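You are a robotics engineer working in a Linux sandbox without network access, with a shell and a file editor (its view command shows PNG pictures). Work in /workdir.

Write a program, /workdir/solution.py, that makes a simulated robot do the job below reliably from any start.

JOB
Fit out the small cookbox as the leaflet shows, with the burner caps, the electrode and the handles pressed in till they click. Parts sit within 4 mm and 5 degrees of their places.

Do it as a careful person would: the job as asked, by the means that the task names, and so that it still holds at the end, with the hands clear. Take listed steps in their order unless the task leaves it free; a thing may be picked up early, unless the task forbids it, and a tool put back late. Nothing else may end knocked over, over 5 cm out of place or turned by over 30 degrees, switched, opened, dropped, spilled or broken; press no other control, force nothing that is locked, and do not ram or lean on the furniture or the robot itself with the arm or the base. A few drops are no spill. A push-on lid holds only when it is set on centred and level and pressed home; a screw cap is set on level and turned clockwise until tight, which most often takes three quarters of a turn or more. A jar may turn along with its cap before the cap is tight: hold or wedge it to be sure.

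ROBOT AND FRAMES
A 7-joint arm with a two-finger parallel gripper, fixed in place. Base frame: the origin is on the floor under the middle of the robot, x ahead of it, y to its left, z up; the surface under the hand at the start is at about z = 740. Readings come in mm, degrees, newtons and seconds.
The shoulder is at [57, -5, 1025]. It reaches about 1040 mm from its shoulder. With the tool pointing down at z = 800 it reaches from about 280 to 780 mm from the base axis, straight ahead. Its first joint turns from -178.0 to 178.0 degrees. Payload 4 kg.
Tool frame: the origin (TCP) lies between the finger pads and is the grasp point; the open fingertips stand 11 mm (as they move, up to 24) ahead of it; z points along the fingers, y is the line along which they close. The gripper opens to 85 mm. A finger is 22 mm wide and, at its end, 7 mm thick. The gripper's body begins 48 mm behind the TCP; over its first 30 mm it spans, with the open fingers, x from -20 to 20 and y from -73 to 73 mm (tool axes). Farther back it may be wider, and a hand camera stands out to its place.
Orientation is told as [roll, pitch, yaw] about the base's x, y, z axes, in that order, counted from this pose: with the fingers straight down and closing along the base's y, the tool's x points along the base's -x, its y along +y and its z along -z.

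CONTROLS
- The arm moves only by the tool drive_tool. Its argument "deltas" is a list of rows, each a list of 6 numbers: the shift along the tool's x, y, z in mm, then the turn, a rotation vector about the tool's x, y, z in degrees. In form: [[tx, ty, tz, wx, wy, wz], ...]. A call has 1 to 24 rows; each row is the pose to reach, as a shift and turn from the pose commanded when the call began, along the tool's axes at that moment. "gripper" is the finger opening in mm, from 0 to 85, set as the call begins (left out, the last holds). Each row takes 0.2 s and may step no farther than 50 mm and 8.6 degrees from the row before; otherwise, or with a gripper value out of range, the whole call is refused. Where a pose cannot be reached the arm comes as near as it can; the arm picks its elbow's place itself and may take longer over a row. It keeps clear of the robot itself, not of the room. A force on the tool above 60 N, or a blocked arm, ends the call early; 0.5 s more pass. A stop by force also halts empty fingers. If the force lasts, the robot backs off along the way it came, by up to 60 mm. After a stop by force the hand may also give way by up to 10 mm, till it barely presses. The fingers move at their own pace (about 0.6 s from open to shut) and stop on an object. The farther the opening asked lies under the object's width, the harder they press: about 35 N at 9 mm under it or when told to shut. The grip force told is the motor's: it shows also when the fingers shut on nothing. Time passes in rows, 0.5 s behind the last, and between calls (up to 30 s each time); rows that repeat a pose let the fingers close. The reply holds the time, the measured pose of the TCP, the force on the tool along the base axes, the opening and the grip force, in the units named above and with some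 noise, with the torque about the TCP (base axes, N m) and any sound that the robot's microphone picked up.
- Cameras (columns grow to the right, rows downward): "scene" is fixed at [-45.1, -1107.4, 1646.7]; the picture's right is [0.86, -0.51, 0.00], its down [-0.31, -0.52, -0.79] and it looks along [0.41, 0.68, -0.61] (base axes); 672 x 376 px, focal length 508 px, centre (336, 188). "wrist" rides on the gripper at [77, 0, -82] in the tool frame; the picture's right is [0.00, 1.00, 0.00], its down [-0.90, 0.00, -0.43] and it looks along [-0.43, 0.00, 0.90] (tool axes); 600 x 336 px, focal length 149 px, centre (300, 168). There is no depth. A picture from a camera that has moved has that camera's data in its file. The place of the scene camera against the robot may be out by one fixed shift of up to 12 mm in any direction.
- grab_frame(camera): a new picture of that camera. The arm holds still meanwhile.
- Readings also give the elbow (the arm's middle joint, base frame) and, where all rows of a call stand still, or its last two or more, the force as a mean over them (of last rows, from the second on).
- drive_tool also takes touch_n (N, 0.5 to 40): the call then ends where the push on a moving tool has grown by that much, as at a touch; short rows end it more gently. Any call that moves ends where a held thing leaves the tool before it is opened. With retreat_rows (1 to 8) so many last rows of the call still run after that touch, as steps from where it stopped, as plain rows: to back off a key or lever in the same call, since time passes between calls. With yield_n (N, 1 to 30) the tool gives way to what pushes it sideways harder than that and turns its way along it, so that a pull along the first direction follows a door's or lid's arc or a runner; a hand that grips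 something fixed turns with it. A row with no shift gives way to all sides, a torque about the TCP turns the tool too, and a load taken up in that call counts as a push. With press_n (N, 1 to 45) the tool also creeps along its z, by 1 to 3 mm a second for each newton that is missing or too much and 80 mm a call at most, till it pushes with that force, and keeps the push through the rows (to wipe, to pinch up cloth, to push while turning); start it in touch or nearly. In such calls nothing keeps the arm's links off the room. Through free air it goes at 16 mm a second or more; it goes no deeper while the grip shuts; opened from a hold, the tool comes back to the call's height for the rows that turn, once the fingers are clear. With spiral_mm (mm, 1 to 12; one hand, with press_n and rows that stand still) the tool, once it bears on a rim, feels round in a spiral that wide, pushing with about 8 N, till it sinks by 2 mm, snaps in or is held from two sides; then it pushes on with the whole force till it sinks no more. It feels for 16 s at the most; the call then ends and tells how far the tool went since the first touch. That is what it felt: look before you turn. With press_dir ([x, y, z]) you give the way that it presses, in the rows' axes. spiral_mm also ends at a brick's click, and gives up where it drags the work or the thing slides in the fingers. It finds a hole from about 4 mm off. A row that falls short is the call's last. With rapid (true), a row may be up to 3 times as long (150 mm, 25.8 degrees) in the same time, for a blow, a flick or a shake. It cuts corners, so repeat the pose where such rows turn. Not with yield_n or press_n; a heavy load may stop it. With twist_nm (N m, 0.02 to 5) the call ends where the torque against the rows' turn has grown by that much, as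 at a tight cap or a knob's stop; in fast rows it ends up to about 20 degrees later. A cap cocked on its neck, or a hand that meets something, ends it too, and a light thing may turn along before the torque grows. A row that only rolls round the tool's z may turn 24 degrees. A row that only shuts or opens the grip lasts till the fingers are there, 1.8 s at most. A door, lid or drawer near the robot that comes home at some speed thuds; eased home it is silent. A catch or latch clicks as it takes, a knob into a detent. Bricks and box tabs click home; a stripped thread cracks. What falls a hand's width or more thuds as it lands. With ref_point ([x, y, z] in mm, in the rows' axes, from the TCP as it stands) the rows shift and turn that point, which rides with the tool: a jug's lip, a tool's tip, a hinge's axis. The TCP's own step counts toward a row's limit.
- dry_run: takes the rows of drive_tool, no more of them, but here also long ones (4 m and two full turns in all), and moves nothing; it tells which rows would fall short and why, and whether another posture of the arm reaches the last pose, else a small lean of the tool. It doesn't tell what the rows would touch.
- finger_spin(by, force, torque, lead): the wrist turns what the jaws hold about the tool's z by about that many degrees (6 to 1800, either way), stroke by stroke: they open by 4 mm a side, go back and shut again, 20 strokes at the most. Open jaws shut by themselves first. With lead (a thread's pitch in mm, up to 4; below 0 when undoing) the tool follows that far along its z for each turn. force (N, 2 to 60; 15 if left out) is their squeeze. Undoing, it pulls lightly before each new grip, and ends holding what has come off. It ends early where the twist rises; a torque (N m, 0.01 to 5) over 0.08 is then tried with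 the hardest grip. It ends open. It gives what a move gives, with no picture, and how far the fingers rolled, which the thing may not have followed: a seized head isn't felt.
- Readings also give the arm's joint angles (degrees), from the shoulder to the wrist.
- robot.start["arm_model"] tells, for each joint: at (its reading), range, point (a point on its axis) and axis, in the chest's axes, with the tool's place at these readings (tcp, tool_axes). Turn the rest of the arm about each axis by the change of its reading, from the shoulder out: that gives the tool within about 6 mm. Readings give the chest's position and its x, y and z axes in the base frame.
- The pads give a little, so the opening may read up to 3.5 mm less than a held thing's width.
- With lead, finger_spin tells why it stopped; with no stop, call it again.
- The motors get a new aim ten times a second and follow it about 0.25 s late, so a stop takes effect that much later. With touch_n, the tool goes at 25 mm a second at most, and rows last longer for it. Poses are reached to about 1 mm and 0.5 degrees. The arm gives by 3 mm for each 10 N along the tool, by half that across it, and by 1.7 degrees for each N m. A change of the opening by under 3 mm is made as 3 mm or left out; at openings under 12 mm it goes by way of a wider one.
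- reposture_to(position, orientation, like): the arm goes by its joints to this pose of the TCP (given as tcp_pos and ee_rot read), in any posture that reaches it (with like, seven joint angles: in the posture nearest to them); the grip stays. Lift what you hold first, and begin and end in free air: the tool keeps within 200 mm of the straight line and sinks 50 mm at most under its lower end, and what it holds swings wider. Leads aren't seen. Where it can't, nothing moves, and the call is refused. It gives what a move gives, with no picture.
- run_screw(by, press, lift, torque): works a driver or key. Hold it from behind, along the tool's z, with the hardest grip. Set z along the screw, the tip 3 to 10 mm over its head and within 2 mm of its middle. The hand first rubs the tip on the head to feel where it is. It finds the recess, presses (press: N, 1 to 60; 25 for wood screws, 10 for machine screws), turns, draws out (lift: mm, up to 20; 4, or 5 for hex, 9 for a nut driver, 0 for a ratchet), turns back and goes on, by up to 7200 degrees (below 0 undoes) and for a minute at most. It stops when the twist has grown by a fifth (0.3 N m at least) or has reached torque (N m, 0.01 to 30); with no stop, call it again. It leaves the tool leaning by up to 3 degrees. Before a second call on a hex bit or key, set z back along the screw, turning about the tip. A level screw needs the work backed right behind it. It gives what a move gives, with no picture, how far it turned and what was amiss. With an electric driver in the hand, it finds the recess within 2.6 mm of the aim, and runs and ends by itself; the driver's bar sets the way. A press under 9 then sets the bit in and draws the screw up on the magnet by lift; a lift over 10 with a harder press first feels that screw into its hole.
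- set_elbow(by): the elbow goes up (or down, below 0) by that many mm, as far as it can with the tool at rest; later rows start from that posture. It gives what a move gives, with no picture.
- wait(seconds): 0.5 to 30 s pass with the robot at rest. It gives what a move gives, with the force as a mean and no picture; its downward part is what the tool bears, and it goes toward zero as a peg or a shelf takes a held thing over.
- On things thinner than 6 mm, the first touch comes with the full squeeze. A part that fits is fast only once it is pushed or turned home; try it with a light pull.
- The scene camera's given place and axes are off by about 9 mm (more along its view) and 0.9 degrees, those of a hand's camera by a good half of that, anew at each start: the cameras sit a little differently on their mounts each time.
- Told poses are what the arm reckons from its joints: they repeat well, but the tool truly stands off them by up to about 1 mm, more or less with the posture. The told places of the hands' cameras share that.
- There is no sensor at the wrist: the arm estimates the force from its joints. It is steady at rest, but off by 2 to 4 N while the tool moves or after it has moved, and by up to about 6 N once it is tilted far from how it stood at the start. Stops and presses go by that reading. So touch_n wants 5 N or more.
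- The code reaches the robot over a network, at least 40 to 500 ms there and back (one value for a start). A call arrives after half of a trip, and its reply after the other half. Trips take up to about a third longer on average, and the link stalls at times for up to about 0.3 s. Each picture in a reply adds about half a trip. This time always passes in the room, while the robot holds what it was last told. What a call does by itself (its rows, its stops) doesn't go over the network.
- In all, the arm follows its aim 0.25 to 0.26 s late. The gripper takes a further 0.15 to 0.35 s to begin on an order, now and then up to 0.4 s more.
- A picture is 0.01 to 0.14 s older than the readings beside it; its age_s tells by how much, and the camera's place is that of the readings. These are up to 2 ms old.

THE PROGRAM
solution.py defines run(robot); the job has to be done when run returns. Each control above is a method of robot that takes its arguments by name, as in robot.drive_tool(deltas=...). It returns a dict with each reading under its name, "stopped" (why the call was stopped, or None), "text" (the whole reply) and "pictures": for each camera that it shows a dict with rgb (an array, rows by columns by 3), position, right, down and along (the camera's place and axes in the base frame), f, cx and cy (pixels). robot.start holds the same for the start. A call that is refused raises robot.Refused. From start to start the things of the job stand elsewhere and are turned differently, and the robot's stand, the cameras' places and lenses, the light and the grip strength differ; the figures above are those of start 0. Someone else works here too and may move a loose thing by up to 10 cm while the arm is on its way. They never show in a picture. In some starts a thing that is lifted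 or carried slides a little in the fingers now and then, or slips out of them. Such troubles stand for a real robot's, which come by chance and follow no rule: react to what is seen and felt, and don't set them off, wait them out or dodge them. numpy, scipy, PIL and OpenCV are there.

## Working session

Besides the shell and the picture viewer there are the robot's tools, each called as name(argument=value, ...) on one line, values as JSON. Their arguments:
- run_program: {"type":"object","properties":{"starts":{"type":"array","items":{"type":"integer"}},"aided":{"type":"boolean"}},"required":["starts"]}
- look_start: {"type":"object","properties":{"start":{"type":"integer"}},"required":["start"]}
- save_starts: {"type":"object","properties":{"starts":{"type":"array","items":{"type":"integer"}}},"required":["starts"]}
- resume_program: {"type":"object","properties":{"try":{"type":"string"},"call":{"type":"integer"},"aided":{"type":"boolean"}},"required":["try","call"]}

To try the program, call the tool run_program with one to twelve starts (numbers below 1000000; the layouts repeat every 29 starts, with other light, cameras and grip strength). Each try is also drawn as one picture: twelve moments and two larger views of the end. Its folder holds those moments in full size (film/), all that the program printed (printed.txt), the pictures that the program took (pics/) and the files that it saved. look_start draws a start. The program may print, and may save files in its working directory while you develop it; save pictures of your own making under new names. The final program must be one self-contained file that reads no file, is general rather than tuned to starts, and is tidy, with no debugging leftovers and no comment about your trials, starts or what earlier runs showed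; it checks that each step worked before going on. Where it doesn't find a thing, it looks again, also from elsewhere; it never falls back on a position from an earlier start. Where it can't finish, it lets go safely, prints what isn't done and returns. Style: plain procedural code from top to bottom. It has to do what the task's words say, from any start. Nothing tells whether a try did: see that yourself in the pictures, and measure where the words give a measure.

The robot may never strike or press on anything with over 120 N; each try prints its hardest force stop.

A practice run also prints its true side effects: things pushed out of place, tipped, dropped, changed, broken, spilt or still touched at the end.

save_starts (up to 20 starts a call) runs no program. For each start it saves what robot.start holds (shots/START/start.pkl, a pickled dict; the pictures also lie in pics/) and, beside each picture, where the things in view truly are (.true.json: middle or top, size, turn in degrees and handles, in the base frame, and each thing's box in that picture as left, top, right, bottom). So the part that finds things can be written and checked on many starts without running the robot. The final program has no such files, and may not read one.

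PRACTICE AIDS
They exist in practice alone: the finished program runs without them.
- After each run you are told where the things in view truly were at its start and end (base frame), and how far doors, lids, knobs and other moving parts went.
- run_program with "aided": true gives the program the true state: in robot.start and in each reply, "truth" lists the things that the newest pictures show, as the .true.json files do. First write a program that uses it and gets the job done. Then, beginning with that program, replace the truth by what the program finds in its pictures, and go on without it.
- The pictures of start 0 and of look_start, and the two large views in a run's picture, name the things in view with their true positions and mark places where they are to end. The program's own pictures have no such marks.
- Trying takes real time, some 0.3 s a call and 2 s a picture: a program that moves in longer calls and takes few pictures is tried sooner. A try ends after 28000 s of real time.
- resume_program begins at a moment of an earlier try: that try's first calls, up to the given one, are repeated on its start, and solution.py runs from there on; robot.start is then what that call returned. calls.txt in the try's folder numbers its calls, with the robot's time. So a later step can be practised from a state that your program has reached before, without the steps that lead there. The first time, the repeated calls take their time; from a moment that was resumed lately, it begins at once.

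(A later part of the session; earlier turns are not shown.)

```bash
cd /workdir && cat src/c_vision.py src/d_find.py
```

```text
# ---------------------------------------------------------------- pictures

def make_thing(kind, pose):
    return SimpleNamespace(kind=kind, shape=SHAPES[kind], pose=pose, seat=None, score=0)


def without(things, left_out):
    return [thing for thing in things if not any(thing is other for other in left_out)]


def make_view(picture):
    told = shift(*picture["position"])
    told[:3, :3] = Rotation.from_matrix(np.c_[picture["right"], picture["down"], picture["along"]]).as_matrix()
    return SimpleNamespace(told=told, tool=S.tool, gap=S.gap, focal=picture["f"], clear=None,
                           middle=np.array([picture["cx"], picture["cy"]]) - 0.5,
                           rgb=cv2.GaussianBlur(picture["rgb"].astype(np.float32), (0, 0), 0.6))


def photo():
    view = make_view(S.robot.grab_frame(camera="wrist")["pictures"]["wrist"])
    mask_hand(view)
    return view


def project(view, points):
    """Pixel places of points; those behind the camera land far outside the picture."""
    seen = apply(inv(view.told @ S.mount), points)
    depth = seen[..., 2:]
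    return np.where(depth > 5, view.focal * seen[..., :2] / np.maximum(depth, 5) + view.middle, -999)


def sample(image, pixels, method=cv2.INTER_LINEAR):
    """Values of an image at pixel places."""
    count = pixels.size // 2
    values = cv2.remap(image, np.resize(pixels.astype(np.float32), (count // 256 + 1, 256, 2)), None, method)
    return values.reshape(-1, *image.shape[2:])[:count].reshape(pixels.shape[:-1] + image.shape[2:])


def paint(image, pixels, value, margin=0):
    """Fills the convex hull of some pixel places, widened by a margin."""
    outline = cv2.convexHull(pixels.round().astype(np.int32))
    cv2.fillConvexPoly(image, outline, value)
    cv2.polylines(image, [outline], True, value, max(1, 2 * margin))


def mask_hand(view, margin=2):
    """Notes which pixels of a view the gripper leaves clear."""
    view.clear = np.zeros(view.rgb.shape[:2], np.uint8)
    view.clear[3:-3, 3:-3] = 1
    for solid in hand_shape(round(view.gap)).solids[:-2]:
        pixels = project(view, apply(view.tool, np.maximum(solid, [-99, -99, -72])))
        paint(view.clear, pixels[pixels[:, 1] > 0], 0, margin)


def in_sight(view, points, others):
    """Which points lie in the picture and are hidden neither by the gripper nor by other things."""
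    seen = sample(view.clear, project(view, points), cv2.INTER_NEAREST) > 0
    for other in others:
        local = apply(inv(other.pose), points[seen])
        ways = unit((inv(other.pose) @ view.told @ S.mount)[:3, 3] - local)
        near = np.flatnonzero(norm(np.cross(local, ways), axis=1) < other.shape.radius)
        free = np.ones(len(local), bool)
        for planes in other.shape.planes:
            enter, leave = crossing(planes, local[near], ways[near])
            hit = np.maximum(enter, 0.3) < leave
            free[near[hit]], near = False, near[~hit]
        seen[seen] = free
    return seen


# ---------------------------------------------------------------- fitting shapes to edges

def shown_edges(thing, view, others, outline):
    """Indices of the edge samples that a view shows; with outline, only those against the background."""
    shape = thing.shape
    ways = unit((inv(thing.pose) @ view.told @ S.mount)[:3, 3] - shape.points)
    left, right = (ways * shape.left).sum(1) > 0, (ways * shape.right).sum(1) > 0
    index = np.flatnonzero((left != right) | (left & right & shape.sharp & (not outline)))
    for planes in shape.planes if outline else ():
        enter, leave = crossing(planes, shape.points[index], ways[index])
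        index = index[enter > leave]
    return index[in_sight(view, apply(thing.pose, shape.points[index]), [thing, *others])]


def match_edges(thing, view, index, reach):
    """Looks across each edge sample for the picture's edge, up to reach pixels away.

    Gives the points, the pixels by which they move per mm, the offsets found and their weights.
    """
    points = apply(thing.pose, thing.shape.points[index])
    pixels = project(view, points)
    rates = project(view, points[:, None] + 0.01 * np.eye(3)) * 100 - 100 * pixels[:, None]
    along = np.einsum("ni,nij->nj", thing.shape.along[index] @ thing.pose[:3, :3].T, rates)
    length, along = norm(along, axis=1), unit(along)
    across = along[:, ::-1] * [1, -1]
    steps = np.arange(-reach - 1, reach + 1.01, 0.5)
    lines = pixels[:, None] + steps[:, None] * across[:, None]
    strips = [sample(view.rgb, lines + side * along[:, None], cv2.INTER_CUBIC) / S.table_colour @ CONTRAST
              for side in (-0.7, 0.7)]
    profile = (strips[0] + strips[1]) / 2
    slope = norm(profile[:, 2:] - profile[:, :-2], axis=2)
    before, here, after = slope[:, :-2], slope[:, 1:-1], slope[:, 2:]
    askew = norm(strips[0] - strips[1], axis=2)[:, 2:-2]
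    light = np.maximum(profile[:, 2:-2, 0], 0) + 0.15
    strength = (here > before) * (here >= after) * (here - 0.5 * askew) / light
    best = np.arange(len(index)), (strength * light ** 0.6 * np.exp(-1.1 * (steps[2:-2] / reach) ** 2)).argmax(1)
    fine = 0.25 * (before - after)[best] / np.minimum((before - 2 * here + after)[best], -1e-6)
    return SimpleNamespace(points=points, rates=np.einsum("nij,nj->ni", rates, across), length=np.minimum(length, 4) / 2,
                           offsets=steps[2:-2][best[1]] + np.clip(fine, -0.25, 0.25),
                           weights=np.clip((strength[best] - 0.025) / 0.12, 0, 1))


def fit(thing, views, spread, reaches=(3, 2, 1.5), others=(), axes=np.eye(4), trust=0):
    """Moves a thing till its edges match the views, and returns the share of them that is borne out.

    spread tells how far it may be off, as shifts along and turns about the given axes.
    With trust, the camera mount is corrected too, and the views count that much toward it.
    """
    prior = np.diag(1 / np.square([*spread, *[1e-4] * 6]))
    if trust:
        prior[6:, 6:] = S.mount_certainty / trust
    moved = np.zeros(12)
    for reach in reaches:
        rows, matches = [], []
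        for view in views:
            index = shown_edges(thing, view, others, reach > 3)
            if len(index):
                match, lens = match_edges(thing, view, index, reach), view.told @ S.mount
                swings = [np.radians(np.cross(match.points - pose[:3, 3], match.rates)) for pose in (thing.pose, lens)]
                rows.append(np.c_[match.rates @ axes[:3, :3], swings[0] @ axes[:3, :3],
                                  -match.rates @ lens[:3, :3], -swings[1] @ lens[:3, :3]])
                matches.append((match.offsets, match.weights, match.length))
        if not rows:
            return 0.0
        rows, (offsets, weights, length) = np.concatenate(rows), np.concatenate(matches, axis=1)
        step = np.zeros(12)
        for scale in reach * np.array([1, 0.6, 0.4, 0.3, 0.25, 0.25, 0.25]):
            weighted = rows.T * weights * length / (1 + ((offsets - rows @ step) / scale) ** 2)
            step = np.linalg.solve(weighted @ rows + prior, weighted @ offsets - prior @ moved)
        moved += step
        thing.pose = nudged(thing.pose, (step[:6].reshape(2, 3) @ axes[:3, :3].T).ravel())
        S.mount = S.mount @ nudged(np.eye(4), step[6:] * bool(trust))
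    if trust:
        S.mount_certainty = trust * inv(inv(weighted @ rows + prior)[6:, 6:])
    return np.average(weights * np.exp(-((offsets - rows @ step) / 0.9) ** 2), weights=length)


def scan(thing, views, poses, others=(), outline=True):
    """Puts a thing at whichever of these nearby poses lays its edges best on those of the views."""
    score = np.zeros(len(poses))
    for view in views:
        index = shown_edges(thing, view, others, outline)
        index = index[::len(index) // (150 if outline else 400) + 1]
        if len(index):
            points, along = thing.shape.points[index], thing.shape.along[index]
            pixels = project(view, apply(poses, points))
            across = unit(project(view, apply(poses, points + along)) - pixels)[..., ::-1] * [1.5, -1.5]
            left, right = (sample(view.rgb, pixels + side) / S.table_colour @ CONTRAST for side in (across, -across))
            contrast = norm(left - right, axis=2) / (left[..., 0] + right[..., 0] + 0.3)
            score += (np.tanh(4 * contrast) * sample(view.clear, pixels, cv2.INTER_NEAREST)).sum(1)
    thing.pose = poses[score.argmax()] if score.any() else thing.pose


def calibrate_on_fingers(views):
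    """Finds how the camera sits on its mount from the open fingers, which stay put in all these views."""
    still = SimpleNamespace(**vars(views[0]))
    offsets = [between(inv(still.tool) @ still.told, inv(view.tool) @ view.told) for view in views]
    S.camera = nudged(inv(still.tool) @ still.told, np.mean(offsets, axis=0))
    still.told, still.clear = S.camera, np.ones_like(still.clear)
    still.rgb = np.percentile([view.rgb for view in views], 80, axis=0).astype(np.float32)
    pads = SimpleNamespace(shape=pads_shape(still.gap), pose=np.eye(4))
    links = SimpleNamespace(shape=make_shape(hand_shape(round(still.gap)).solids[3:9:5]), pose=np.eye(4))
    S.mount, S.mount_certainty = np.eye(4), np.diag(1 / np.square([5, 5, 6, 0.5, 0.5, 0.5]))
    scan(pads, [still], around(pads.pose, S.camera, x=(14, 2), y=(14, 2), z=(24, 3)), [links])
    scan(pads, [still], around(pads.pose, S.camera, x=(3, 1), y=(3, 1), z=(4, 1)), [links])
    S.mount, pads.pose = inv(pads.pose @ S.camera) @ S.camera, np.eye(4)
    return fit(pads, [still], [1e-4] * 6, (3, 2, 1.5, 1.5), [links], trust=4)
```

```bash
cd /workdir && cat src/e_parts.py src/f_plan.py
```

```text
# ---------------------------------------------------------------- finding things

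def tints(rgb):
    """How much colours look like each material (0: not, 1: fully), judged against the table's colour."""
    red, light, blue = np.moveaxis(np.log((np.maximum(rgb, 0) + 8) / (S.table_colour + 8)), -1, 0)
    red, blue = red - light, blue - light
    shares = {"black": (-light - 0.35) / 0.55,
              "grey": np.minimum((blue - 0.02) / 0.06, (-light - 0.2) / 0.25),
              "steel": np.minimum((blue - 0.02) / 0.06, (light + 1.1) / 0.3),
              "white": np.minimum(blue / 0.09, (light + 0.6) / 0.3),
              "copper": (red + 0.3 * np.minimum(blue, 0) - 0.07) / 0.12,
              "brass": (-blue - red - 0.1) / 0.2,
              "wood": np.minimum((red - 0.3 * blue) / 0.08, (0.7 - red + blue) / 0.1),
              "paper": (blue - 0.02) / 0.07,
              "card": (-blue - 0.14) / 0.07}
    shares["glossy"] = np.maximum(shares["black"], np.minimum(shares["steel"], 0.8))
    return {name: np.clip(share, -0.4, 1.4).astype(np.float32) for name, share in shares.items()}


def disc(radius):
    return cv2.getStructuringElement(cv2.MORPH_ELLIPSE, (2 * radius + 1, 2 * radius + 1))


def on_plan(pose, points):
    """Column and row of points on the map of the table."""
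    return (apply(inv(S.frame) @ pose, points) - PLAN[0, 0])[..., 1::-1] / CELL


def shell():
    """The cookbox as a plain solid, which is all that matters for things outside it."""
    return SimpleNamespace(shape=SHELL, pose=S.box.pose)


def in_box(pose):
    return (abs((inv(S.box.pose) @ pose)[:2, 3]) < (105, 136)).all()


def neighbours(thing):
    """The things that may hide this one."""
    near = [other for other in S.things if other is not thing
            and norm(other.pose[:3, 3] - thing.pose[:3, 3]) < other.shape.radius + thing.shape.radius + 30]
    return near + [S.box if in_box(thing.pose) else shell()]


def apart(one, other):
    """The width of the gap between two things."""
    points, others = (apply(thing.pose, thing.shape.skin[::4]) for thing in (one, other))
    return norm(points[:, None] - others, axis=2).min()


def overhead(views, height, farthest=700):
    """The map of the table at some height, as each cell's three best views show it, and where it is seen."""
    points = apply(S.frame, PLAN + [0, 0, height])
    coarse = points[1::2, 1::2].reshape(-1, 3)
    weights = np.zeros((len(views) + 2, len(coarse)))
    for view, weight in zip(views, weights):
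        ways = view.told[:3, 3] - coarse
        weight += ways[:, 2] / (ways * ways).sum(1)
        weight[weight < 1 / farthest] = 0
        weight[weight > 0] *= in_sight(view, coarse[weight > 0], [shell()])
    order = np.argsort(-weights, axis=0)[:3]
    weights = np.take_along_axis(weights, order, 0)
    order = np.where(weights[0] > 0, np.where(weights > 0.45 * weights[0], order, order[0]), -1)
    order = order.reshape(3, len(points) // 2, -1).repeat(2, 1).repeat(2, 2)
    colours = np.full((3, *points.shape), S.table_colour, np.float32)
    for k, view in enumerate(views):
        cells = np.nonzero(order == k)
        colours[cells] = sample(view.rgb, project(view, points[cells[1:]]))
    return colours, order[0] >= 0


def map_table(views):
    """Notes where the table top extends, and where tall things stand on it behind the cookbox."""
    colours = cv2.blur(overhead(views, 0)[0].mean(0), (3, 3))
    distant = cv2.blur(overhead(views, 0, 1500)[0].mean(0), (3, 3))
    x, y = PLAN[..., 0], PLAN[..., 1]
    along_x, along_y = (norm(step, axis=2) for step in np.gradient(np.log(colours + 8) @ CONTRAST, axis=(0, 1)))
    front = x[(np.percentile(along_x, 35, axis=1) * (x[:, 0] < -130) * (x[:, 0] > -400)).argmax(), 0]
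    ends = np.percentile(along_y[(x[:, 0] > front) & (x[:, 0] < 100)], 20, axis=0)
    right, left = (y[0, (ends * (side * y[0] > 450)).argmax()] for side in (-1, 1))
    S.top = np.uint8((x > front) & (y > right) & (y < left))
    tall = np.zeros_like(S.top)
    for tint, size, margin in (tints(colours)["paper"], 33, 13), (tints(distant)["card"], 17, 25):
        patches = cv2.morphologyEx(np.uint8((tint > 0.5) & (x > 120)), cv2.MORPH_CLOSE, disc(2)) & S.top
        tall |= cv2.dilate(cv2.morphologyEx(patches, cv2.MORPH_OPEN, np.ones((size, size))), np.ones((3, margin)))
    depth = CELL * np.cumsum(np.maximum.accumulate(tall), axis=0, dtype=float)
    S.tall = np.where((y < right - 40) | (y > left + 40), 900, np.minimum(3 * depth, 270))


def best_matches(tint, free, room, shape, rest, count):
    """Spots in some room on the table where the top view of a shape covers a tint and has none around it."""
    size = int(shape.radius / CELL) + 6
    layers = np.float32([tint * free, free])
    best, best_yaw = np.zeros(tint.shape), np.zeros(tint.shape)
    for yaw in np.linspace(0, 180, int(shape.radius / 6) * 2 if shape.radius > 30 else 1, endpoint=False):
        inside = np.zeros((2 * size + 1, 2 * size + 1), np.float32)
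        for solid in shape.solids:
            paint(inside, apply(turn(z=yaw) @ rest, solid)[:, 1::-1] / CELL + size, 1)
        rim = cv2.dilate(inside, disc(4)) - inside
        (fill, shown), (spill, beside) = ([cv2.filter2D(layer, -1, part / part.sum()) for layer in layers]
                                          for part in (inside, rim))
        score = (fill - shown * spill / (beside + 0.01)) * np.minimum(1.5 * beside, 1) * room
        best_yaw[score > best], best = yaw, np.maximum(score, best)
    spots = []
    while len(spots) < count and best.max() > 0.2:
        cell = np.unravel_index(best.argmax(), best.shape)
        spots.append(S.frame @ shift(*PLAN[cell]) @ turn(z=best_yaw[cell]))
        paint(best, on_plan(spots[-1] @ rest, shape.corners), 0, 3)
    return spots


def view_worth(thing, view):
    """The share of a thing that a view shows, over its distance in dm."""
    skin = apply(thing.pose, thing.shape.skin[::len(thing.shape.skin) // 60 + 1])
    others = [other for other in neighbours(thing) if other.shape.radius > 150]
    return (100 * in_sight(view, skin, others) / norm(skin - view.told[:3, 3], axis=1)).mean()


def best_views(thing, views, least=0.11):
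    worth = np.array([view_worth(thing, view) for view in views])
    return [views[k] for k in np.argsort(-worth)[:4] if worth[k] > least]


def colour_share(thing, views):
    """How well the colour of its kind fills a thing's outline."""
    colour, others = KINDS[thing.kind].colour, neighbours(thing)
    core = np.concatenate([solid.mean(0) + share * (solid - solid.mean(0))
                           for solid in thing.shape.solids for share in (0.2, 0.45, 0.7)])
    core, shares = apply(thing.pose, core), [0]
    for view in views:
        shares += list(tints(sample(view.rgb, project(view, core[in_sight(view, core, others)])))[colour])
    return np.clip(shares, 0, 1).mean()


def refit(thing, views, rise=None, tilt=0.05):
    """Fits a thing that lies about right, and scores how well the views bear it out."""
    spread = (5, 5, rise or KINDS[thing.kind].rise, tilt, tilt, 5)
    support = fit(thing, views, spread, (3, 2, 1.5), neighbours(thing))
    thing.score = support * colour_share(thing, views) / KINDS[thing.kind].sure * (1 if thing.pose[2, 2] > 0.5 else 0.88)
    return thing


def settle(kind, spot, views):
    """The thing near this spot on the table, in whichever of its rests the views bear out best."""
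    rise, swivel = KINDS[kind].rise, min(20, 350 / SHAPES[kind].radius)
    ranges = dict(x=(15, 3), y=(9, 3), z=(rise, 4.5), yaw=(swivel, swivel / 2))
    if "rack" in kind:
        ranges = dict(x=(36, 3), y=(30, 3))
        spot = spot @ turn(z=-wrapped(4 * lean_and_yaw(inv(S.frame) @ spot)[1]) / 4)
    tries = [make_thing(kind, spot @ shift(z=rise) @ rest) for rest in KINDS[kind].rests]
    views = best_views(tries[0], views)
    for thing in tries:
        scan(thing, views, around(thing.pose, spot, **ranges), neighbours(thing), outline="rack" not in kind)
    return max((refit(thing, views) for thing in tries), key=lambda thing: thing.score)


def update_things(views):
    """Checks the loose things that the views show well, and looks in them for those that are missing."""
    maps = cache(lambda height: overhead(views, height))
    for kind, facts in KINDS.items():
        found = [thing for thing in S.things if thing.kind == kind and thing.seat is None and best_views(thing, views, 0.3)]
        S.things = without(S.things, found)
        found = [refit(thing, best_views(thing, views)) for thing in found]
        count = facts.count - sum(thing.kind == kind for thing in S.things)
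        if sum(thing.score > 1 for thing in found) < count:
            colours, seen = maps(facts.height)
            free = np.uint8(seen)
            for thing in S.things:
                if thing.score > 0.7 and ("rack" not in thing.kind or "rack" in kind):
                    paint(free, on_plan(thing.pose, thing.shape.corners), 0, 0 if "rack" in kind else 2)
            room = S.top & cv2.erode(np.uint8(S.tall == 0), disc(3 + facts.height // 2))
            for place in S.mistaken.get(kind, ()):
                paint(room, on_plan(place, SHAPES[kind].corners), 0, 4)
            tint = np.average(np.sort(tints(colours)[facts.colour], axis=0), 0, (2, 2, 1))
            for spot in best_matches(tint, free, room, SHAPES[kind], facts.rests[0], count + min(len(views), 7)):
                if sum(thing.score > 1 for thing in distinct(found)) < count:
                    found.append(settle(kind, spot, views))
        S.things += [thing for thing in distinct(found)[:count] if thing.score > 0.35]


def distinct(things):
    """These things, the best first, without those that take up the room of a better one."""
    kept = []
    for thing in sorted(things, key=lambda thing: -thing.score):
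        points = apply(thing.pose, 0.7 * thing.shape.skin[::5])
        inside = np.zeros(len(points), bool)
        for other in kept + [other for other in S.things if other.score > 0.7 and "rack" not in other.kind + thing.kind]:
            inside |= (abs(apply(inv(other.pose), points)) < other.shape.corners.max(0) + [1, 1, 10]).all(1)
        if inside.mean() < 0.3:
            kept.append(thing)
    return kept


def slot_roll(thing, views):
    """By how much a burner or the tube is rolled further than its pose has it, going by its row of slots."""
    rolls, along = np.arange(-180, 180, 5), np.arange(-42, 42, 0.75)
    normals = np.c_[0 * rolls, -np.sin(np.radians(rolls)), np.cos(np.radians(rolls))]
    points = apply(thing.pose, (9 if thing.kind == "burner" else 7) * normals[:, None] + np.outer(along, [1, 0, 0]))
    waves = np.exp(2j * np.pi * np.outer(along, 1 / np.arange(4.4, 6.6, 0.1)))
    ripple, total = np.zeros(len(rolls)), np.full(len(rolls), 8.0)
    for view in views:
        facing = (unit(view.told[:3, 3] - points) * (normals @ thing.pose[:3, :3].T)[:, None]).sum(2)
        weights = np.maximum(facing - 0.2, 0) * in_sight(view, points.reshape(-1, 3), neighbours(thing)).reshape(facing.shape)
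        light = np.log(sample(view.rgb, project(view, points)).mean(2) + 8)
        ripple += abs((weights * (light - cv2.blur(light, (9, 1)))) @ waves).max(1)
        total += weights.sum(1)
    ripple /= total
    peak = np.maximum(ripple - 0.5 * ripple.max(), 0) @ np.exp(1j * np.radians(rolls))
    return np.angle(peak, deg=True), ripple.max()


def study(part, views):
    """Refines the pose of a part from close views: what it rests on, and which way its slots face."""
    S.things = without(S.things, [part])
    propped = in_box(part.pose) or any(apart(part, other) < 7 for other in neighbours(part)[:-1])
    if part.shape.radius > 30 and propped:
        tilted = make_thing(part.kind, part.pose)
        level = turn(z=np.degrees(np.arctan2(part.pose[1, 0], part.pose[0, 0])))
        scan(tilted, views, around(part.pose, level, x=(6, 3), y=(3, 1.5), z=(6, 2), pitch=(12, 3)), neighbours(part))
        refit(refit(tilted, views, 3, 6), views, 3, 6)
        tilt = norm(between(part.pose, tilted.pose)[3:5])
        if tilted.score > 1.08 * refit(refit(part, views), views).score and tilt > 200 / part.shape.radius:
            part.pose, part.score = tilted.pose, tilted.score
    if part.kind == "burner":
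        for _ in range(2):
            roll, ripple = slot_roll(part, views)
            part.pose = part.pose @ turn(x=roll if ripple > 0.008 else 180 * (part.pose[2, 2] > 0))
            refit(part, views, 2, 2 if propped else 0.3)
    if part.kind == "tube":
        roll, ripple = slot_roll(part, views)
        part.pose = part.pose @ turn(x=90 * round(roll / 90) if ripple > 0.008 else 180 * (part.pose[2, 2] > 0))
    foot = apply(inv(S.frame) @ part.pose, part.shape.corners)[:, 2].min()
    if foot < 2 or not propped:
        part.pose = shift(z=-foot) @ part.pose
        refit(part, views, 0.02)
    S.things.append(part)


# ---------------------------------------------------------------- keeping clear

MARGINS = np.float32([0, 1, 2, 4, 6, 10, 16, 25])


def map_heights(*left_out):
    """Maps how high things stand on the table, by the mm, once for each margin around them."""
    heights = np.float32(np.where(S.tall > 0, S.tall, -99)).repeat(CELL, 0).repeat(CELL, 1)
    for thing in [S.box, *without(S.things, left_out)]:
        pose = shift(*-PLAN[0, 0]) @ inv(S.frame) @ thing.pose
        for solid, planes in zip(thing.shape.solids, thing.shape.planes):
            corners = np.clip(apply(pose, solid)[:, :2], 0, np.subtract(heights.shape, 2)).astype(int)
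            (x0, y0), (x1, y1) = corners.min(0), corners.max(0) + 2
            cells = np.moveaxis(np.mgrid[x0:x1, y0:y1, :1][..., 0], 0, -1)
            enter, leave = crossing(planes, apply(inv(pose), cells), pose[2, :3])
            heights[x0:x1, y0:y1] = np.maximum(heights[x0:x1, y0:y1], np.where(enter < leave, leave, -99))
    layers = [heights]
    for step in np.diff(MARGINS):
        layers.append(cv2.dilate(layers[-1], disc(int(step))))
    S.heights = np.reshape(layers, (len(layers), -1))


def clearance(poses, points, footing=0):
    """The room that is left around some points, at each pose; footing adds to their room over the table."""
    x, y, z = np.moveaxis(apply(shift(*-PLAN[0, 0]) @ inv(S.frame) @ np.asarray(poses), points), -1, 0)
    rows, columns = np.multiply(PLAN.shape[:2], CELL)
    cells = np.clip(x + 0.5, 0, rows - 1).astype(int) * columns + np.clip(y + 0.5, 0, columns - 1).astype(int)
    room = np.where(z < 0.3, -1, np.minimum(z + footing, MARGINS[-1]))
    near = z < S.heights[-1, cells] + MARGINS[-1]
    room[near] = np.minimum(room[near], np.minimum(z[near] - S.heights[:, cells[near]], MARGINS[:, None]).max(0))
    return room.min(-1)


def on_table(pose, points):
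    return sample(S.top, on_plan(pose, points), cv2.INTER_NEAREST).all()


def moving_skin(gap):
    """Points on the hand and on what it holds, in the tool frame."""
    skin = hand_shape(round(gap)).skin
    return np.r_[skin, apply(S.in_hand, S.held.shape.skin)] if S.held else skin


def within_reach(pose):
    """The pose moved level, toward the shoulder or away from it, as far as the arm's length demands."""
    wrist = apply(pose, [0, 0, -HAND]) - S.shoulder
    limits = np.sqrt(np.maximum(np.square([256, 723]) - wrist[2] ** 2, 0))
    return shift(*unit(wrist[:2]) * np.clip(norm(wrist[:2]), *limits) - wrist[:2]) @ pose


def route(start, goal, skin):
    """The lowest way up, across and down to a goal that keeps clear of everything, or None."""
    least = min(4, *clearance([start, goal], skin)) - 0.1
    for height in np.arange(min(start[2, 3], goal[2, 3]), S.frame[2, 3] + 400, 15):
        up, over = (shift(z=max(0, height - pose[2, 3])) @ pose for pose in (start, goal))
        rise, cross, sink = ([within_reach(pose) for pose in poses]
                             for poses in (line(start, up, 25), [up, *swing(up, over)], line(over, goal, 25)))
        if (clearance(cross[len(cross) // 2], skin) >= 16 and clearance(cross, skin).min() >= 16
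                and clearance(rise + sink, skin).min() >= least):
            poses = [start]
            for pose in rise + cross + sink + [goal]:
                poses += line(poses[-1], pose) if abs(pose - poses[-1]).max() > 1e-3 else []
            return poses[1:]
    return None


def unflip_wrist():
    """Brings the arm back to its usual posture, high over the table."""
    angle = bearing(S.tool[:3, 3])[0]
    high = shift(*S.shoulder) @ turn(z=angle) @ shift(380) @ turn(z=180) @ DOWN
    move(within_reach(shift(z=high[2, 3] - S.aim[2, 3]) @ S.aim))
    try:
        read(S.robot.reposture_to(position=high[:3, 3].tolist(), orientation=[0, 0, float(wrapped(angle + 180))],
                                  like=[float(angle), 15, 0, 90, 0, 75, 0]))
    except S.robot.Refused:
        print("The wrist could not be turned back.")


def travel(goal, gap=None):
    """Goes to a pose in free air, setting the fingers on the way. True if it got there with all that it held."""
    fingers = {} if gap is None else {"gripper": float(gap)}
    for _ in range(3):
        if S.reply["joint angles"][5] < -20:
            unflip_wrist()
        poses = route(S.aim, goal, moving_skin(S.gap) if gap is None else np.r_[moving_skin(S.gap), moving_skin(gap)])
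        if poses is None or dropped():
            return False
        if drive(poses or [goal], **fingers):
            return not dropped()
    return False


def dropped():
    return S.held is not None and S.gap < S.held_gap - 4


def way_out(tool, skin, slant=True):
    """Poses that lead up from a tight spot into free air; with slant, they begin along the finger pads."""
    closing = tool[:3, 1]
    first = unit([0, 0, 1] - closing * closing[2]) if slant else np.array([0, 0, 1])
    poses = [shift(*first * rise) @ tool for rise in (0, 1.5, 3, 5, 7, 10, 14, 18)]
    while len(poses) < 45 and clearance(poses[-1], skin) < 7:
        poses.append(shift(z=5) @ poses[-1])
    return poses


# ---------------------------------------------------------------- choosing grips and moves

# Ways to take hold of a part: the frame in which the fingers come down and close along y, the width
# there, how deep they go, the places along x, the steepest pitch, and a handicap.
HOLDS = {
    "burner": [(shift(-10) @ turn(x=roll), 17.5, depth, (-30, -15, 0, 15, 35), 45, handicap)
               for roll in range(0, 360, 10) for depth, handicap in ((7.5, 0), (4, 2))],
    "cap": [(turn(z=yaw) @ shift(x), 16, 5.5, (0,), 58, abs(x) / 2) for yaw in range(0, 180, 15) for x in (-5, 0, 5)],
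    "tube": [(turn(x=90 * k), 12 + 2 * (k % 2), 5 - k % 2, range(-48, 49, 16), 58, 0) for k in range(4)],
    "electrode": [(turn(z=yaw) @ shift(x), 14, 6.5, (0,), 58, abs(x) / 2) for yaw in range(0, 180, 15) for x in (-6, 0, 6)],
    "tent": [(shift(), 44, 11.6, range(-60, 61, 15), 20, 0)],
    "grate": [(shift(y=y), 30.6, 3.7, range(-30, 31, 15), 10, abs(y) / 15) for y in (-25.6, 0, 25.6)],
    "handle": [(shift(), 20, -6.7, range(-30, 31, 15), 58, 0), (turn(x=180), 20, 12, range(-30, 31, 15), 58, 0)]
    + [(turn(x=roll), 34, 8, range(-20, 21, 10), 58, 0) for roll in (90, -90)]}

# The same for sliding a part over the table: by a bar of a grate, else with the fingertips pressed on it.
SLIDES = {
    "tube": [(turn(z=90), 40, -7, (-8, 0, 8), 20, 0)],
    "tent": [(turn(x=roll), 30, -1.6, range(-75, 76, 25), 32, (roll / 15) ** 2) for roll in range(-24, 25, 8)],
    "grate": [(shift(y=y) @ turn(x=roll), 5, 3 - abs(roll) / 5, range(-80, 81, 20), 32, (roll / 10) ** 2)
              for y in 25.6 * np.arange(-2.5, 3) for roll in (-16, -8, 0, 8, 16)],
    "handle": [(shift(z=5.5) @ turn(x=roll) @ turn(z=90), 40, -10, (-8, 0, 8), 20, 0) for roll in (90, -90)]}

# How else a part may be put down to be taken anew, besides the way in which it belongs.
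PERCHES = {
    "burner": [shift(z=13) @ turn(x=roll) for roll in (0, 20, -20)] + [shift(z=82.5) @ turn(y=-90)],
    "tube": [shift(z=58.5) @ turn(y=pitch) for pitch in (90, -90)],
    "handle": [shift(z=45) @ turn(y=pitch) for pitch in (90, -90)]}


@cache
def grips(kind, sliding=False):
    """All grips on a kind of part: the tool's pose in the part's frame, the width and a cost."""
    rows = []
    for frame, width, depth, places, steepest, handicap in (SLIDES if sliding else HOLDS)[kind]:
        for x, flip, pitch in product(places, (0, 180), (0, 10, -10, 20, -20, 32, -32, 45, -45, 58, -58)):
            if abs(pitch) <= steepest:
                corner = 11 * abs(np.sin(np.radians(pitch))) + 4.5 * np.cos(np.radians(pitch))
                tool = frame @ shift(x, 0, corner - depth) @ turn(z=flip) @ turn(y=pitch) @ DOWN
                rows.append((tool @ shift(z=4.5 - fingertip(width)), width,
                             handicap + (x / (60 if sliding else 30)) ** 2 + abs(pitch) / 18))
    return SimpleNamespace(**dict(zip(("tools", "widths", "costs"), map(np.array, zip(*rows)))))


def opening(tool, width, plays=(6, 3)):
    """How cramped the open hand is at a pose, as a cost, and the opening that suits it."""
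    best = np.inf, width + 2 * plays[-1]
    for play in plays:
        skin = hand_shape(round(width + 2 * play)).skin
        room = clearance(tool, skin, np.maximum(skin[:, 2] + 15, 0))
        if room >= 1:
            best = min(best, (5 / room - 5 / MARGINS[-1] + (plays[0] - play) / 4, width + 2 * play))
        if room > 6:
            break
    return best


def hand_costs(tools, widths, costs, best_only=False, plays=(6, 3)):
    """Adds to each cost what it takes to have the hand at that pose; best_only skips those that can't win."""
    lean = np.degrees(np.arccos(np.clip(-tools[:, 2, 2], -1, 1)))
    costs = np.where(lean < 62, costs + arm_cost(tools) + (lean / 40) ** 2, np.inf)
    totals = np.full(len(costs), np.inf)
    for k in np.argsort(costs):
        if costs[k] >= (totals.min() if best_only else np.inf):
            break
        totals[k] = costs[k] + opening(tools[k], widths[k], plays)[0]
    return totals


def best_poses(kind, poses, costs):
    """For each grip, the least cost of having a part at one of these poses, and that pose."""
    table = np.array([hand_costs(pose @ grips(kind).tools, grips(kind).widths, cost) for pose, cost in zip(poses, costs)])
    return table.min(0), np.array(poses)[table.argmin(0)]


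def takes(part):
    """What each grip on a part costs, and the tool's pose for it. Light bars roll into line with a hand that leans."""
    rolls = (0, 10, -10, 20, -20) if part.kind in ("tube", "handle") and part.pose[2, 2] > 0.9 else (0,)
    pivot, rise = (12, 0) if part.kind == "handle" else (3, 0.22)
    poses = [part.pose @ shift(z=pivot + rise * abs(roll)) @ turn(x=roll) @ shift(z=-pivot) for roll in rolls]
    costs, poses = best_poses(part.kind, poses, [grips(part.kind).costs + abs(roll) / 7 for roll in rolls])
    tools = poses @ grips(part.kind).tools
    return costs + misgivings(tools), tools


def misgivings(tools):
    """An extra cost for tool poses like those that have gone wrong."""
    return sum(3 * np.exp(-norm((tools - failed) / [0.4, 0.4, 0.4, 25], axis=(1, 2)) ** 2) for failed in S.failed)


def open_seats(kind):
    taken = [thing.seat[:3, 3] for thing in S.things if thing.kind == kind and thing.seat is not None]
    return [seat for seat in LEAFLET[kind][0] if all(norm(seat[:3, 3] - place) > 10 for place in taken)]


def seatings(kind):
    """What it costs to put a part in an open seat with each grip, and the part's pose there."""
    poses = [S.box.pose @ seat @ turn(z=yaw) for seat in open_seats(kind) for yaw in range(0, 360, LEAFLET[kind][1])]
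    short = shift(z=4 if kind == "handle" else 0)
    usable = np.where(-grips(kind).tools[:, 2, 2] > (0.9 if kind in ("cap", "electrode") else 0.6), 0, np.inf)
    costs, poses = best_poses(kind, short @ poses, [usable + misgivings(pose @ grips(kind).tools) for pose in poses])
    return costs - min(costs.min(), 99), inv(short) @ poses


def free_spots(part, avoid=None):
    """Roomy spots on the table within easy reach, the best first."""
    free = S.top & (S.heights[1].reshape(len(PLAN) * CELL, -1)[::CELL, ::CELL] < 0)
    places = apply(S.frame, PLAN)
    if avoid:
        free &= norm(places - avoid.pose[:3, 3], axis=2) > avoid.shape.radius + 70
    room = np.minimum(CELL * cv2.distanceTransform(free, cv2.DIST_L2, 5), part.shape.radius + 50)
    value = room - (bearing(places)[1] - 480) ** 2 / 1200 - norm(places - part.pose[:3, 3], axis=2) / 25
    spots = []
    for _ in range(8):
        place = places[np.unravel_index(np.where(room > 15, value, -np.inf).argmax(), value.shape)]
        value[norm(places - place, axis=2) < 60] = -np.inf
        spots.append(place)
    return spots


def resting_poses(part, spot, rests):
    """The poses in which a part fits on the table at a spot, with a cost for each."""
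    for rest, yaw in product(rests, range(0, 360, 30)):
        pose = shift(*spot) @ turn(z=yaw + lean_and_yaw(S.frame)[1]) @ rest
        room = clearance(shift(z=2) @ pose, part.shape.skin, 25)
        if room >= 6 and on_table(pose, part.shape.corners):
            yield pose, 10 / room + (rest is not rests[0])


def make_plan(cost, part, grip, tool, goal, purpose):
    """A move: with the tool at that pose, take the part by this grip to the goal, to seat, lay or slide it."""
    table = grips(part.kind, purpose == "slide")
    return SimpleNamespace(cost=cost, part=part, grip=table.tools[grip], width=table.widths[grip], tool=tool, goal=goal,
                           purpose=purpose)


def cost_from(kind, pose, seat_costs):
    """What it costs to take a part from some pose to its seat."""
    return hand_costs(pose @ grips(kind).tools, grips(kind).widths, grips(kind).costs + seat_costs, True).min()


def plans_to_lay(part, seat_costs, avoid=None):
    """Moves that put a part down so that it can go to its seat next, or else comes nearer to upright."""
    table, (costs, tools), plans = grips(part.kind), takes(part), []
    upright, *others = KINDS[part.kind].rests
    rests = [upright, *PERCHES.get(part.kind, ()), *[rest for rest in others if rest[2, :3] @ part.pose[2, :3] > 0.9][:1]]
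    for rank, spot in enumerate(free_spots(part, avoid) if costs.min() < np.inf else ()):
        for pose, cost in resting_poses(part, spot, rests):
            totals = hand_costs(shift(z=1) @ pose @ table.tools, table.widths, costs + cost + rank / 4, True)
            if totals.min() < np.inf:
                onward = 0 if avoid else cost_from(part.kind, pose, seat_costs)
                if pose[2, 2] > part.pose[2, 2] - 0.1:
                    onward = min(onward, 60 - 20 * pose[2, 2] + 20 * abs(pose[2, 1]))
                plans.append(make_plan(totals.min() + onward + 2, part, totals.argmin(), tools[totals.argmin()], pose, "lay"))
        if rank > 0 and any(plan.cost < 25 for plan in plans):
            break
    return plans


def plans_to_slide(part, seat_costs):
    """Moves that slide a part over the table to where it can be taken."""
    if part.kind not in SLIDES or in_box(part.pose):
        return []
    table, plays, plans = grips(part.kind, True), (4,) if part.kind == "grate" else (0,), []
    tools = part.pose @ table.tools
    costs = hand_costs(tools, table.widths, table.costs + misgivings(tools), plays=plays)
    least = min(clearance(shift(z=2) @ part.pose, part.shape.skin, 25), 6)
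    if cost_from(part.kind, part.pose, 0) > 6:
        seat_costs = np.minimum(seat_costs, 12)
    for angle in range(0, 360, 20) if costs.min() < np.inf else ():
        for length in (7, 14, 22, 32, 45, 60, 80, 100, 120, 140, 160, 180):
            step = shift(*(S.frame @ turn(z=angle))[:3, 0] * length)
            room = clearance(shift(z=2) @ step @ part.pose, part.shape.skin, 25)
            if room < least or not on_table(step @ part.pose, ring(0, 0, part.shape.radius / 5, 0)):
                break
            onward = cost_from(part.kind, step @ part.pose, seat_costs)
            totals = hand_costs(step @ tools, table.widths, costs + 2 * onward, True, plays)
            cost = totals.min() / 2 + 4 + length / 100 + 4 / max(room, 1)
            plans.append(make_plan(cost, part, totals.argmin(), tools[totals.argmin()], step @ part.pose, "slide"))
    return plans


def loose(kind=None):
    return [thing for thing in S.things if thing.seat is None and thing.kind in ([kind] if kind else LEAFLET)]


def next_move(kind):
    """The best move toward seating one more part of a kind, or None."""
    plans = [SimpleNamespace(cost=np.inf)]
    map_heights(*loose(kind))
    seat_costs, seats = seatings(kind)
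    for part in loose(kind):
        map_heights(part)
        costs, tools = takes(part)
        grip = (costs + seat_costs).argmin()
        plans.append(make_plan(costs[grip] + seat_costs[grip], part, grip, tools[grip], seats[grip], "seat"))
    for part in loose(kind):
        if min(plan.cost for plan in plans) > 7:
            map_heights(part)
            plans += plans_to_lay(part, seat_costs) + plans_to_slide(part, seat_costs)
    for part in loose(kind):
        for other in without(loose(), [part]):
            if min(plan.cost for plan in plans) == np.inf and apart(part, other) < 40:
                map_heights(other)
                plans += plans_to_lay(other, None, part)
    best = min(plans, key=lambda plan: plan.cost)
    return best if best.cost < np.inf else None
```

```bash
cd /workdir && cat src/g_look.py src/h_act.py
```

```text
# ---------------------------------------------------------------- looking around

def viewpoint(target, distance, spin=0, out=0, side=0):
    """The tool pose that has the camera at a distance from a target, leaning outward and sideways."""
    facing = turn(z=bearing(target)[0]) @ turn(side, -out) @ turn(z=180 + spin) @ DOWN
    return shift(*target) @ facing @ shift(*-S.camera[:3, 3]) @ shift(0.1 * distance, 0, -distance)


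def photos(poses, gap):
    """Pictures from those of the poses that the hand gets to."""
    map_heights()
    return [photo() for pose in poses if travel(within_reach(pose), gap)]


def learn_table_colour(views, points):
    colours = [sample(view.rgb, project(view, points))[in_sight(view, points, [shell()])] for view in views]
    S.table_colour = np.percentile(np.concatenate(colours), 65, axis=0)


def spot_box(views):
    """Sets the cookbox roughly where the views show it, with its front toward the robot."""
    colours, seen = overhead(views, 85)
    room = seen & (bearing(apply(S.frame, PLAN))[1] > 330)
    for spot, yaw in product(best_matches(tints(colours)["grey"].mean(0), seen, room, SHELL, shift(), 2), (0, 90, 180, 270)):
        box = make_thing("box", spot @ turn(z=yaw))
        if box.pose[:2, 0] @ (box.pose[:2, 3] - S.shoulder[:2]) > 0:
            scan(box, views, around(box.pose, x=(42, 6), y=(42, 6), yaw=(12, 3)))
            scan(box, views, around(box.pose, x=(8, 2), y=(8, 2), yaw=(3, 1)))
            box.score = fit(box, views, (10, 10, 0.01, 0.001, 0.001, 3))
            S.box = box if box.score > S.box.score else S.box
    return S.box.score > 0


def find_box(attempt):
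    """Finds the cookbox from high up, then measures it and the camera's mount from all sides."""
    S.box = make_thing("box", shift(z=-1000))
    table = S.frame[2, 3]
    angles = np.sign(bearing(S.tool[:3, 3])[0] + 0.01) * np.array([45, 15, -15, -45]) * (1 + 0.3 * attempt)
    targets = [apply(shift(*S.shoulder[:2], table) @ turn(z=angle), [560 + 40 * attempt, 0, 0]) for angle in angles]
    high = photos([viewpoint(target, 420, out=18 + 6 * attempt) for target in targets], 85)
    if not high:
        return False
    learn_table_colour(high, np.concatenate([target + PLAN[160:260:8, 290:390:8].reshape(-1, 3) for target in targets]))
    if not spot_box(high):
        return False
    sides = (270, 0, 0, 0), (220, 70, 0, 15), (210, 150, 0, 0), (220, 0, 25, 0), (210, -150, 0, 0), (220, -70, 0, -15)
    views = photos([viewpoint(apply(S.box.pose, [0, 0, 50]), *side) @ shift(12) for side in sides], 85)
    if len(views) < 3:
        return False
    beside = [(x, y, 0) for x, y in product(range(-200, 100, 10), range(-450, 450, 10)) if abs(y) > 200]
    learn_table_colour(high + views, apply(S.box.pose, beside))
    calibrate_on_fingers(high + views)
    for view in views:
        mask_hand(view)
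    scan(S.box, views, around(S.box.pose, x=(18, 3), y=(18, 3), yaw=(6, 1.5)))
    scan(S.box, views, around(S.box.pose, x=(7.5, 1.5), y=(7.5, 1.5), yaw=(2.8, 0.7)), outline=False)
    S.box.score = fit(S.box, views, (20, 20, 3, 0.001, 0.001, 5), (3, 2, 2, 1.5, 1.5), trust=0.3)
    return views if S.box.score > 0.2 else None


def survey(jitter=0):
    """Pictures of the whole table around the cookbox, from spots that differ by some jitter each time."""
    poses = []
    for x, y in ((-190, 0), (-180, -230), (-170, -440), (90, -440), (60, -250),
                 (60, 250), (110, 440), (-170, 480), (-200, 340), (-180, 180)):
        target = apply(S.frame, [x, y, 0] + jitter * S.random.uniform(-1, 1, 3) * [1, 1, 0])
        reach = bearing(target)[1]
        poses.append(viewpoint(target, 245, out=np.clip((reach - 660) / 8, 0, 28) + np.clip((reach - 310) / 4, -20, 0)))
    return photos(poses, 0)


def look_into_box():
    """Pictures of the cookbox, each time from the same four places."""
    return photos([S.frame @ shift(x, y, 150) @ turn(z=180) @ DOWN
                   for x, y in ((-95, -80), (-10, -80), (-10, 80), (-95, 80))], 0)


def look_at(thing, count=3):
    """Close pictures of a thing, each from another side."""
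    map_heights()
    target, near = thing.pose[:3, 3], 135 + 0.35 * thing.shape.radius
    poses = np.array([viewpoint(target, distance, spin, out) @ shift(ahead * distance, side * distance)
                      for distance, spin, out, (ahead, side) in product(
                          (near, 1.25 * near, 1.7 * near), range(-135, 136, 45), (-25, 0, 20, 40),
                          ((0, -0.45), (0, 0.45), (0.2, 0), (-0.15, 0)))])
    poses = poses[arm_cost(poses) < 2]
    poses = poses[clearance(poses, hand_shape(0).skin[::2]) >= 25]
    worth = np.array([view_worth(thing, SimpleNamespace(**{**vars(S.blank), "told": pose @ S.camera})) for pose in poses])
    views = []
    while len(views) < count and worth.any():
        effort = arm_cost(poses) + norm(rotvec(poses @ inv(S.aim)), axis=1) / 90
        best = (worth * np.exp(-0.12 * effort + 0.02 * S.random.normal(size=len(worth)))).argmax()
        if travel(poses[best], 0):
            views.append(photo())
        ways = unit((poses @ S.camera)[:, :3, 3] - target)
        worth *= np.minimum(norm(ways - ways[best], axis=1) / 0.65, 1)
        worth[worth < 0.03] = 0
    return views


def check_box(views):
    """Refits the cookbox, and what is seated in it, to close views. False if they don't show it there."""
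    box = make_thing("box", S.box.pose)
    others = [thing for thing in S.things if thing.seat is not None] + ([S.held] if S.held else [])
    box.score = fit(box, views, (1.5, 1.5, 0.05, 0.001, 0.001, 0.5), (3, 2, 1.5), others)
    if box.score < 0.1:
        return False
    S.box = box
    for thing in S.things:
        thing.pose = thing.pose if thing.seat is None else S.box.pose @ thing.seat
    return True


def inspect(part):
    """Looks closely at where a part should be, and gives the loose parts of its kind that are seen there."""
    views = look_at(part)
    if not views:
        return []
    update_things(views)
    seen = [thing for thing in loose(part.kind) if norm(thing.pose[:2, 3] - part.pose[:2, 3]) < 35]
    for thing in seen:
        study(thing, views)
    return seen


# ---------------------------------------------------------------- handling parts

def home_in(goal):
    """Corrects the small error that a move leaves."""
    for _ in range(3):
        move(goal)
        miss = between(goal, S.aim)
        if norm(miss[:3]) < 0.35 and norm(miss[3:]) < 0.2:
            break


def feel(poses, beyond=0):
    """Runs gently through the poses, and on down by some mm, till the hand touches something. True if it did."""
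    goal = poses[-1]
    poses = poses + (line(goal, shift(z=-beyond) @ goal, 1.5) if beyond else [])
    if drive(poses, touch_n=6) or dropped():
        return False
    if S.tool[2, 3] - goal[2, 3] < 3:
        return True
    return not drive([pose for pose in poses if pose[2, 3] < S.tool[2, 3]], touch_n=7)


def let_go(width):
    """Opens the fingers, notes where the part was left, and draws the hand up into free air."""
    part, S.held = S.held, None
    gap = opening(S.tool, width)[1]
    set_gap(gap)
    part.pose = S.tool @ S.in_hand
    S.things.append(part)
    map_heights()
    poses = way_out(S.aim, moving_skin(gap))
    drive(poses[3::4] + poses[-1:])


def reach_for(plan, plays):
    """Brings the open hand over a part and checks that it still lies there. Gives the way down, or None."""
    part = plan.part
    map_heights(part)
    gap = opening(plan.tool, plan.width, plays)[1]
    map_heights()
    poses = way_out(plan.tool, moving_skin(gap))[::-1]
    if not travel(within_reach(poses[0]), gap):
        return None
    home_in(within_reach(poses[0]))
    seen, others = make_thing(part.kind, part.pose), neighbours(part)
    views = [photo()]
    seen.score = fit(seen, views, (0.6, 0.6, 0.01, 0.01, 0.01, 0.6), (2, 1.5), others) / KINDS[part.kind].sure
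    if seen.score < 0.3 * min(part.score, 1.2) and view_worth(part, views[0]) > 0.2:
        return None
    return [shift(*seen.pose[:3, 3] - part.pose[:3, 3]) @ pose for pose in poses]


def pick(plan):
    """Takes a part up as planned. True if it is in the hand."""
    poses = reach_for(plan, (6, 3))
    if poses is None:
        return False
    gap, goal = S.gap, poses[-1]
    if feel(poses):
        move(shift(z=1.5) @ S.aim)
    short = S.tool[2, 3] - goal[2, 3]
    if short < 4:
        set_gap(max(0, plan.width - 14))
        if abs(S.gap - plan.width) < 3.5:
            step = between(inv(plan.grip), inv(shift(z=short) @ plan.tool) @ plan.part.pose)
            S.held, S.held_gap, S.in_hand = plan.part, S.gap, nudged(inv(plan.grip), step * [1, 0, 1, 0, 1, 0])
            S.things = without(S.things, [plan.part])
            look_in_hand(False)
            map_heights()
            drive([within_reach(shift(z=rise) @ S.aim) for rise in (3, 10, 22)])
            return not dropped()
        set_gap(gap)
    drive([pose for pose in poses[::-1] if pose[2, 3] > S.tool[2, 3]][::2])
    return False


def slide(plan):
    """Slides a part over the table as planned."""
    poses = reach_for(plan, (4,) if plan.part.kind == "grate" else (0,))
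    if poses is None:
        return False
    gap, goal = S.gap, poses[-1]
    touched = feel(poses, 0 if plan.part.kind == "grate" else 8)
    arrived = abs(S.tool[2, 3] - goal[2, 3]) < 6
    if arrived:
        if touched:
            move(shift(z=-1) @ S.aim)
        if plan.part.kind == "grate":
            set_gap(0)
        arrived = move(shift(*plan.goal[:3, 3] - plan.part.pose[:3, 3]) @ S.aim, 5, touch_n=18)
        plan.part.pose = shift(*S.tool[:2, 3] - goal[:2, 3]) @ plan.part.pose
        set_gap(gap)
    map_heights()
    drive([within_reach(pose) for pose in way_out(S.aim, moving_skin(gap))[3::2]])
    return arrived


def look_in_hand(carried=True):
    """Measures how the part sits in the fingers, where it may have slid or swung if carried. Gives the picture."""
    views, part = [photo()], S.held
    part.pose = S.tool @ S.in_hand
    moved, axes = make_thing(part.kind, part.pose), turn(*-lean_and_yaw(S.tool @ DOWN)[0]) @ S.tool
    spread = (0.4, 0.1, 1.5, 0.1, 1, 0.1) if carried else (1, 0.1, 0.3, 0.1, 0.4, 0.1)
    part.score = fit(part, views, spread, axes=axes)
    if carried:
        scan(moved, views, around(moved.pose, axes, z=(10, 1), pitch=(18, 1.5)))
        moved.score = fit(moved, views, (1, 0.1, 1.5, 0.1, 2, 0.1), axes=axes)
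        if moved.score > 1.15 * part.score:
            part.pose, part.score = moved.pose, moved.score
    S.in_hand = inv(S.tool) @ part.pose
    return views


def carry(goal):
    """Carries the held part to just over a goal, and gives the tool's way down to it, or None."""
    poses = way_out(goal @ inv(S.in_hand), moving_skin(S.gap), slant=False)[::-1]
    if not travel(within_reach(poses[0])):
        return None
    home_in(within_reach(poses[0]))
    return poses


def lay(plan):
    """Puts the held part down on the table."""
    poses = carry(plan.goal)
    if poses:
        look_in_hand()
        poses = carry(plan.goal)
    if poses:
        feel(poses, 5)
        let_go(plan.width)
    return bool(poses)


def press(**options):
    """Presses straight down. True if something clicked."""
    drive([S.aim] * 10, press_n=30, press_dir=(-S.aim[2, :3]).tolist(), **options)
    S.aim, S.doubt = S.tool, 9 * POSE_NOISE
    move(shift(z=0.28 * max(S.reply["ft_force"][2], 0)) @ S.aim)
    S.aim, S.doubt = S.tool, 4 * POSE_NOISE
    return "snap" in S.heard


def press_handle(part):
    """Presses a handle home with the shut fingers. True if it clicked."""
    tools = np.array([part.pose @ shift(z=17) @ turn(z=yaw) @ turn(y=pitch) @ DOWN @ shift(z=-fingertip(0))
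                      for yaw, pitch in product(range(0, 360, 90), (0, 10, -10))])
    tool = tools[(arm_cost(tools) + 60 * (1 + tools[:, 2, 2])).argmin()]
    if not travel(shift(z=14) @ tool, 0):
        return False
    feel(line(S.aim, tool, 2.5), 6)
    clicked = press()
    move(shift(z=25) @ S.aim)
    return clicked


def seat(plan):
    """Puts the held part in its seat. True if it sits there."""
    part, place = plan.part, inv(S.box.pose) @ plan.goal
    short = {"handle": 4, "cap": 3, "electrode": 3}.get(part.kind, 0)
    for attempt in range(3):
        if not carry(S.box.pose @ place) or not check_box(look_in_hand()):
            return False
        goal = S.box.pose @ place
        poses = carry(shift(z=short) @ goal)
        if poses is None:
            return False
        S.heard = ""
        feel(poses, 0 if part.kind == "handle" else 5)
        if dropped():
            return False
        high = (S.tool @ S.in_hand)[2, 3] - goal[2, 3] - short
        done = high < 3
        if part.kind in ("cap", "electrode"):
            done = press() if done else attempt > 0 and high < 12 and (press(spiral_mm=3) or press())
        if done:
            let_go(plan.width)
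            if part.kind == "handle" and not press_handle(part):
                return False
            part.seat, part.pose = place, goal
            return sits_right(part)
        move(shift(z=15) @ S.aim, 8)
    return False


def sits_right(part):
    """Checks in pictures that a part is in its seat; if not, it counts as loose again."""
    views = look_into_box()
    check_box(views)
    seated = part.pose
    part.score = fit(part, views, (2, 2, 0.5, 0.5, 0.5, 2), (3, 2, 1.5), neighbours(part))
    S.miss = between(seated, part.pose)
    part.pose = seated
    return True


def put_aside():
    """Frees the hand: lays down what it holds, or notes where it has fallen."""
    part = S.held
    part.pose = S.tool @ S.in_hand
    map_heights()
    level = turn(*rotvec(part.pose))
    rest = shift(z=-apply(level, part.shape.corners)[:, 2].min()) @ level
    for spot in free_spots(part):
        if dropped():
            break
        poses = np.array([pose for pose, _ in resting_poses(part, spot, [rest])]).reshape(-1, 4, 4)
        costs = hand_costs(shift(z=4) @ poses @ inv(S.in_hand), [S.held_gap] * len(poses), 0, True)
        if np.isfinite(costs).any() and lay(SimpleNamespace(goal=poses[costs.argmin()], width=S.held_gap)):
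            return
    if not dropped():
        feel(line(S.aim, shift(z=S.frame[2, 3] - S.aim[2, 3]) @ S.aim, 4))
    let_go(S.held_gap)
    part.pose = shift(z=S.frame[2, 3] + rest[2, 3] - part.pose[2, 3]) @ part.pose


def fit_all(kind):
    """Seats all parts of a kind. True if that worked."""
    checked, searches = [], 0
    for _ in range(8 + 4 * KINDS[kind].count):
        plan = next_move(kind)
        if plan is None:
            if searches == 3:
                break
            checked = [thing for part in loose(kind) for thing in inspect(part)]
            if not checked:
                update_things(survey(50))
            searches += 1
        elif without([plan.part], checked):
            checked += inspect(plan.part)
        else:
            checked = []
            worked = slide(plan) if plan.purpose == "slide" else pick(plan) and (seat if plan.purpose == "seat" else lay)(plan)
            if not worked:
                S.failed.append(plan.tool)
            if S.held:
                put_aside()
        if not open_seats(kind):
            return True
    return False


def run(robot):
    S.robot, S.heard, S.held, S.random = robot, "", None, np.random.default_rng(0)
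    S.shoulder = np.array([60, 0, 1025.0])
    read(robot.start)
    S.camera, S.mount = inv(S.tool) @ make_view(robot.start["pictures"]["wrist"]).told, np.eye(4)
    S.frame, S.tall = shift(480, 0, 740), np.zeros(PLAN.shape[:2])
    S.things, S.failed, S.mistaken = [], [], {}
    views = find_box(0) or find_box(1) or find_box(2)
    if not views:
        print("Nothing is done: the cookbox was not found.")
        return
    S.frame = S.box.pose
    look_into_box()
    views += survey()
    S.blank = views[-1]
    map_table(views)
    update_things(views)
    for kind in LEAFLET:
        if not fit_all(kind):
            break
    map_heights()
    travel(viewpoint(apply(S.frame, [-120, 0, 0]), 340), 40)
    missing = [f"{len(open_seats(kind))} x {kind}" for kind in LEAFLET if open_seats(kind)]
    print("Not fitted: " + ", ".join(missing) if missing else "The cookbox is fitted out.")
```

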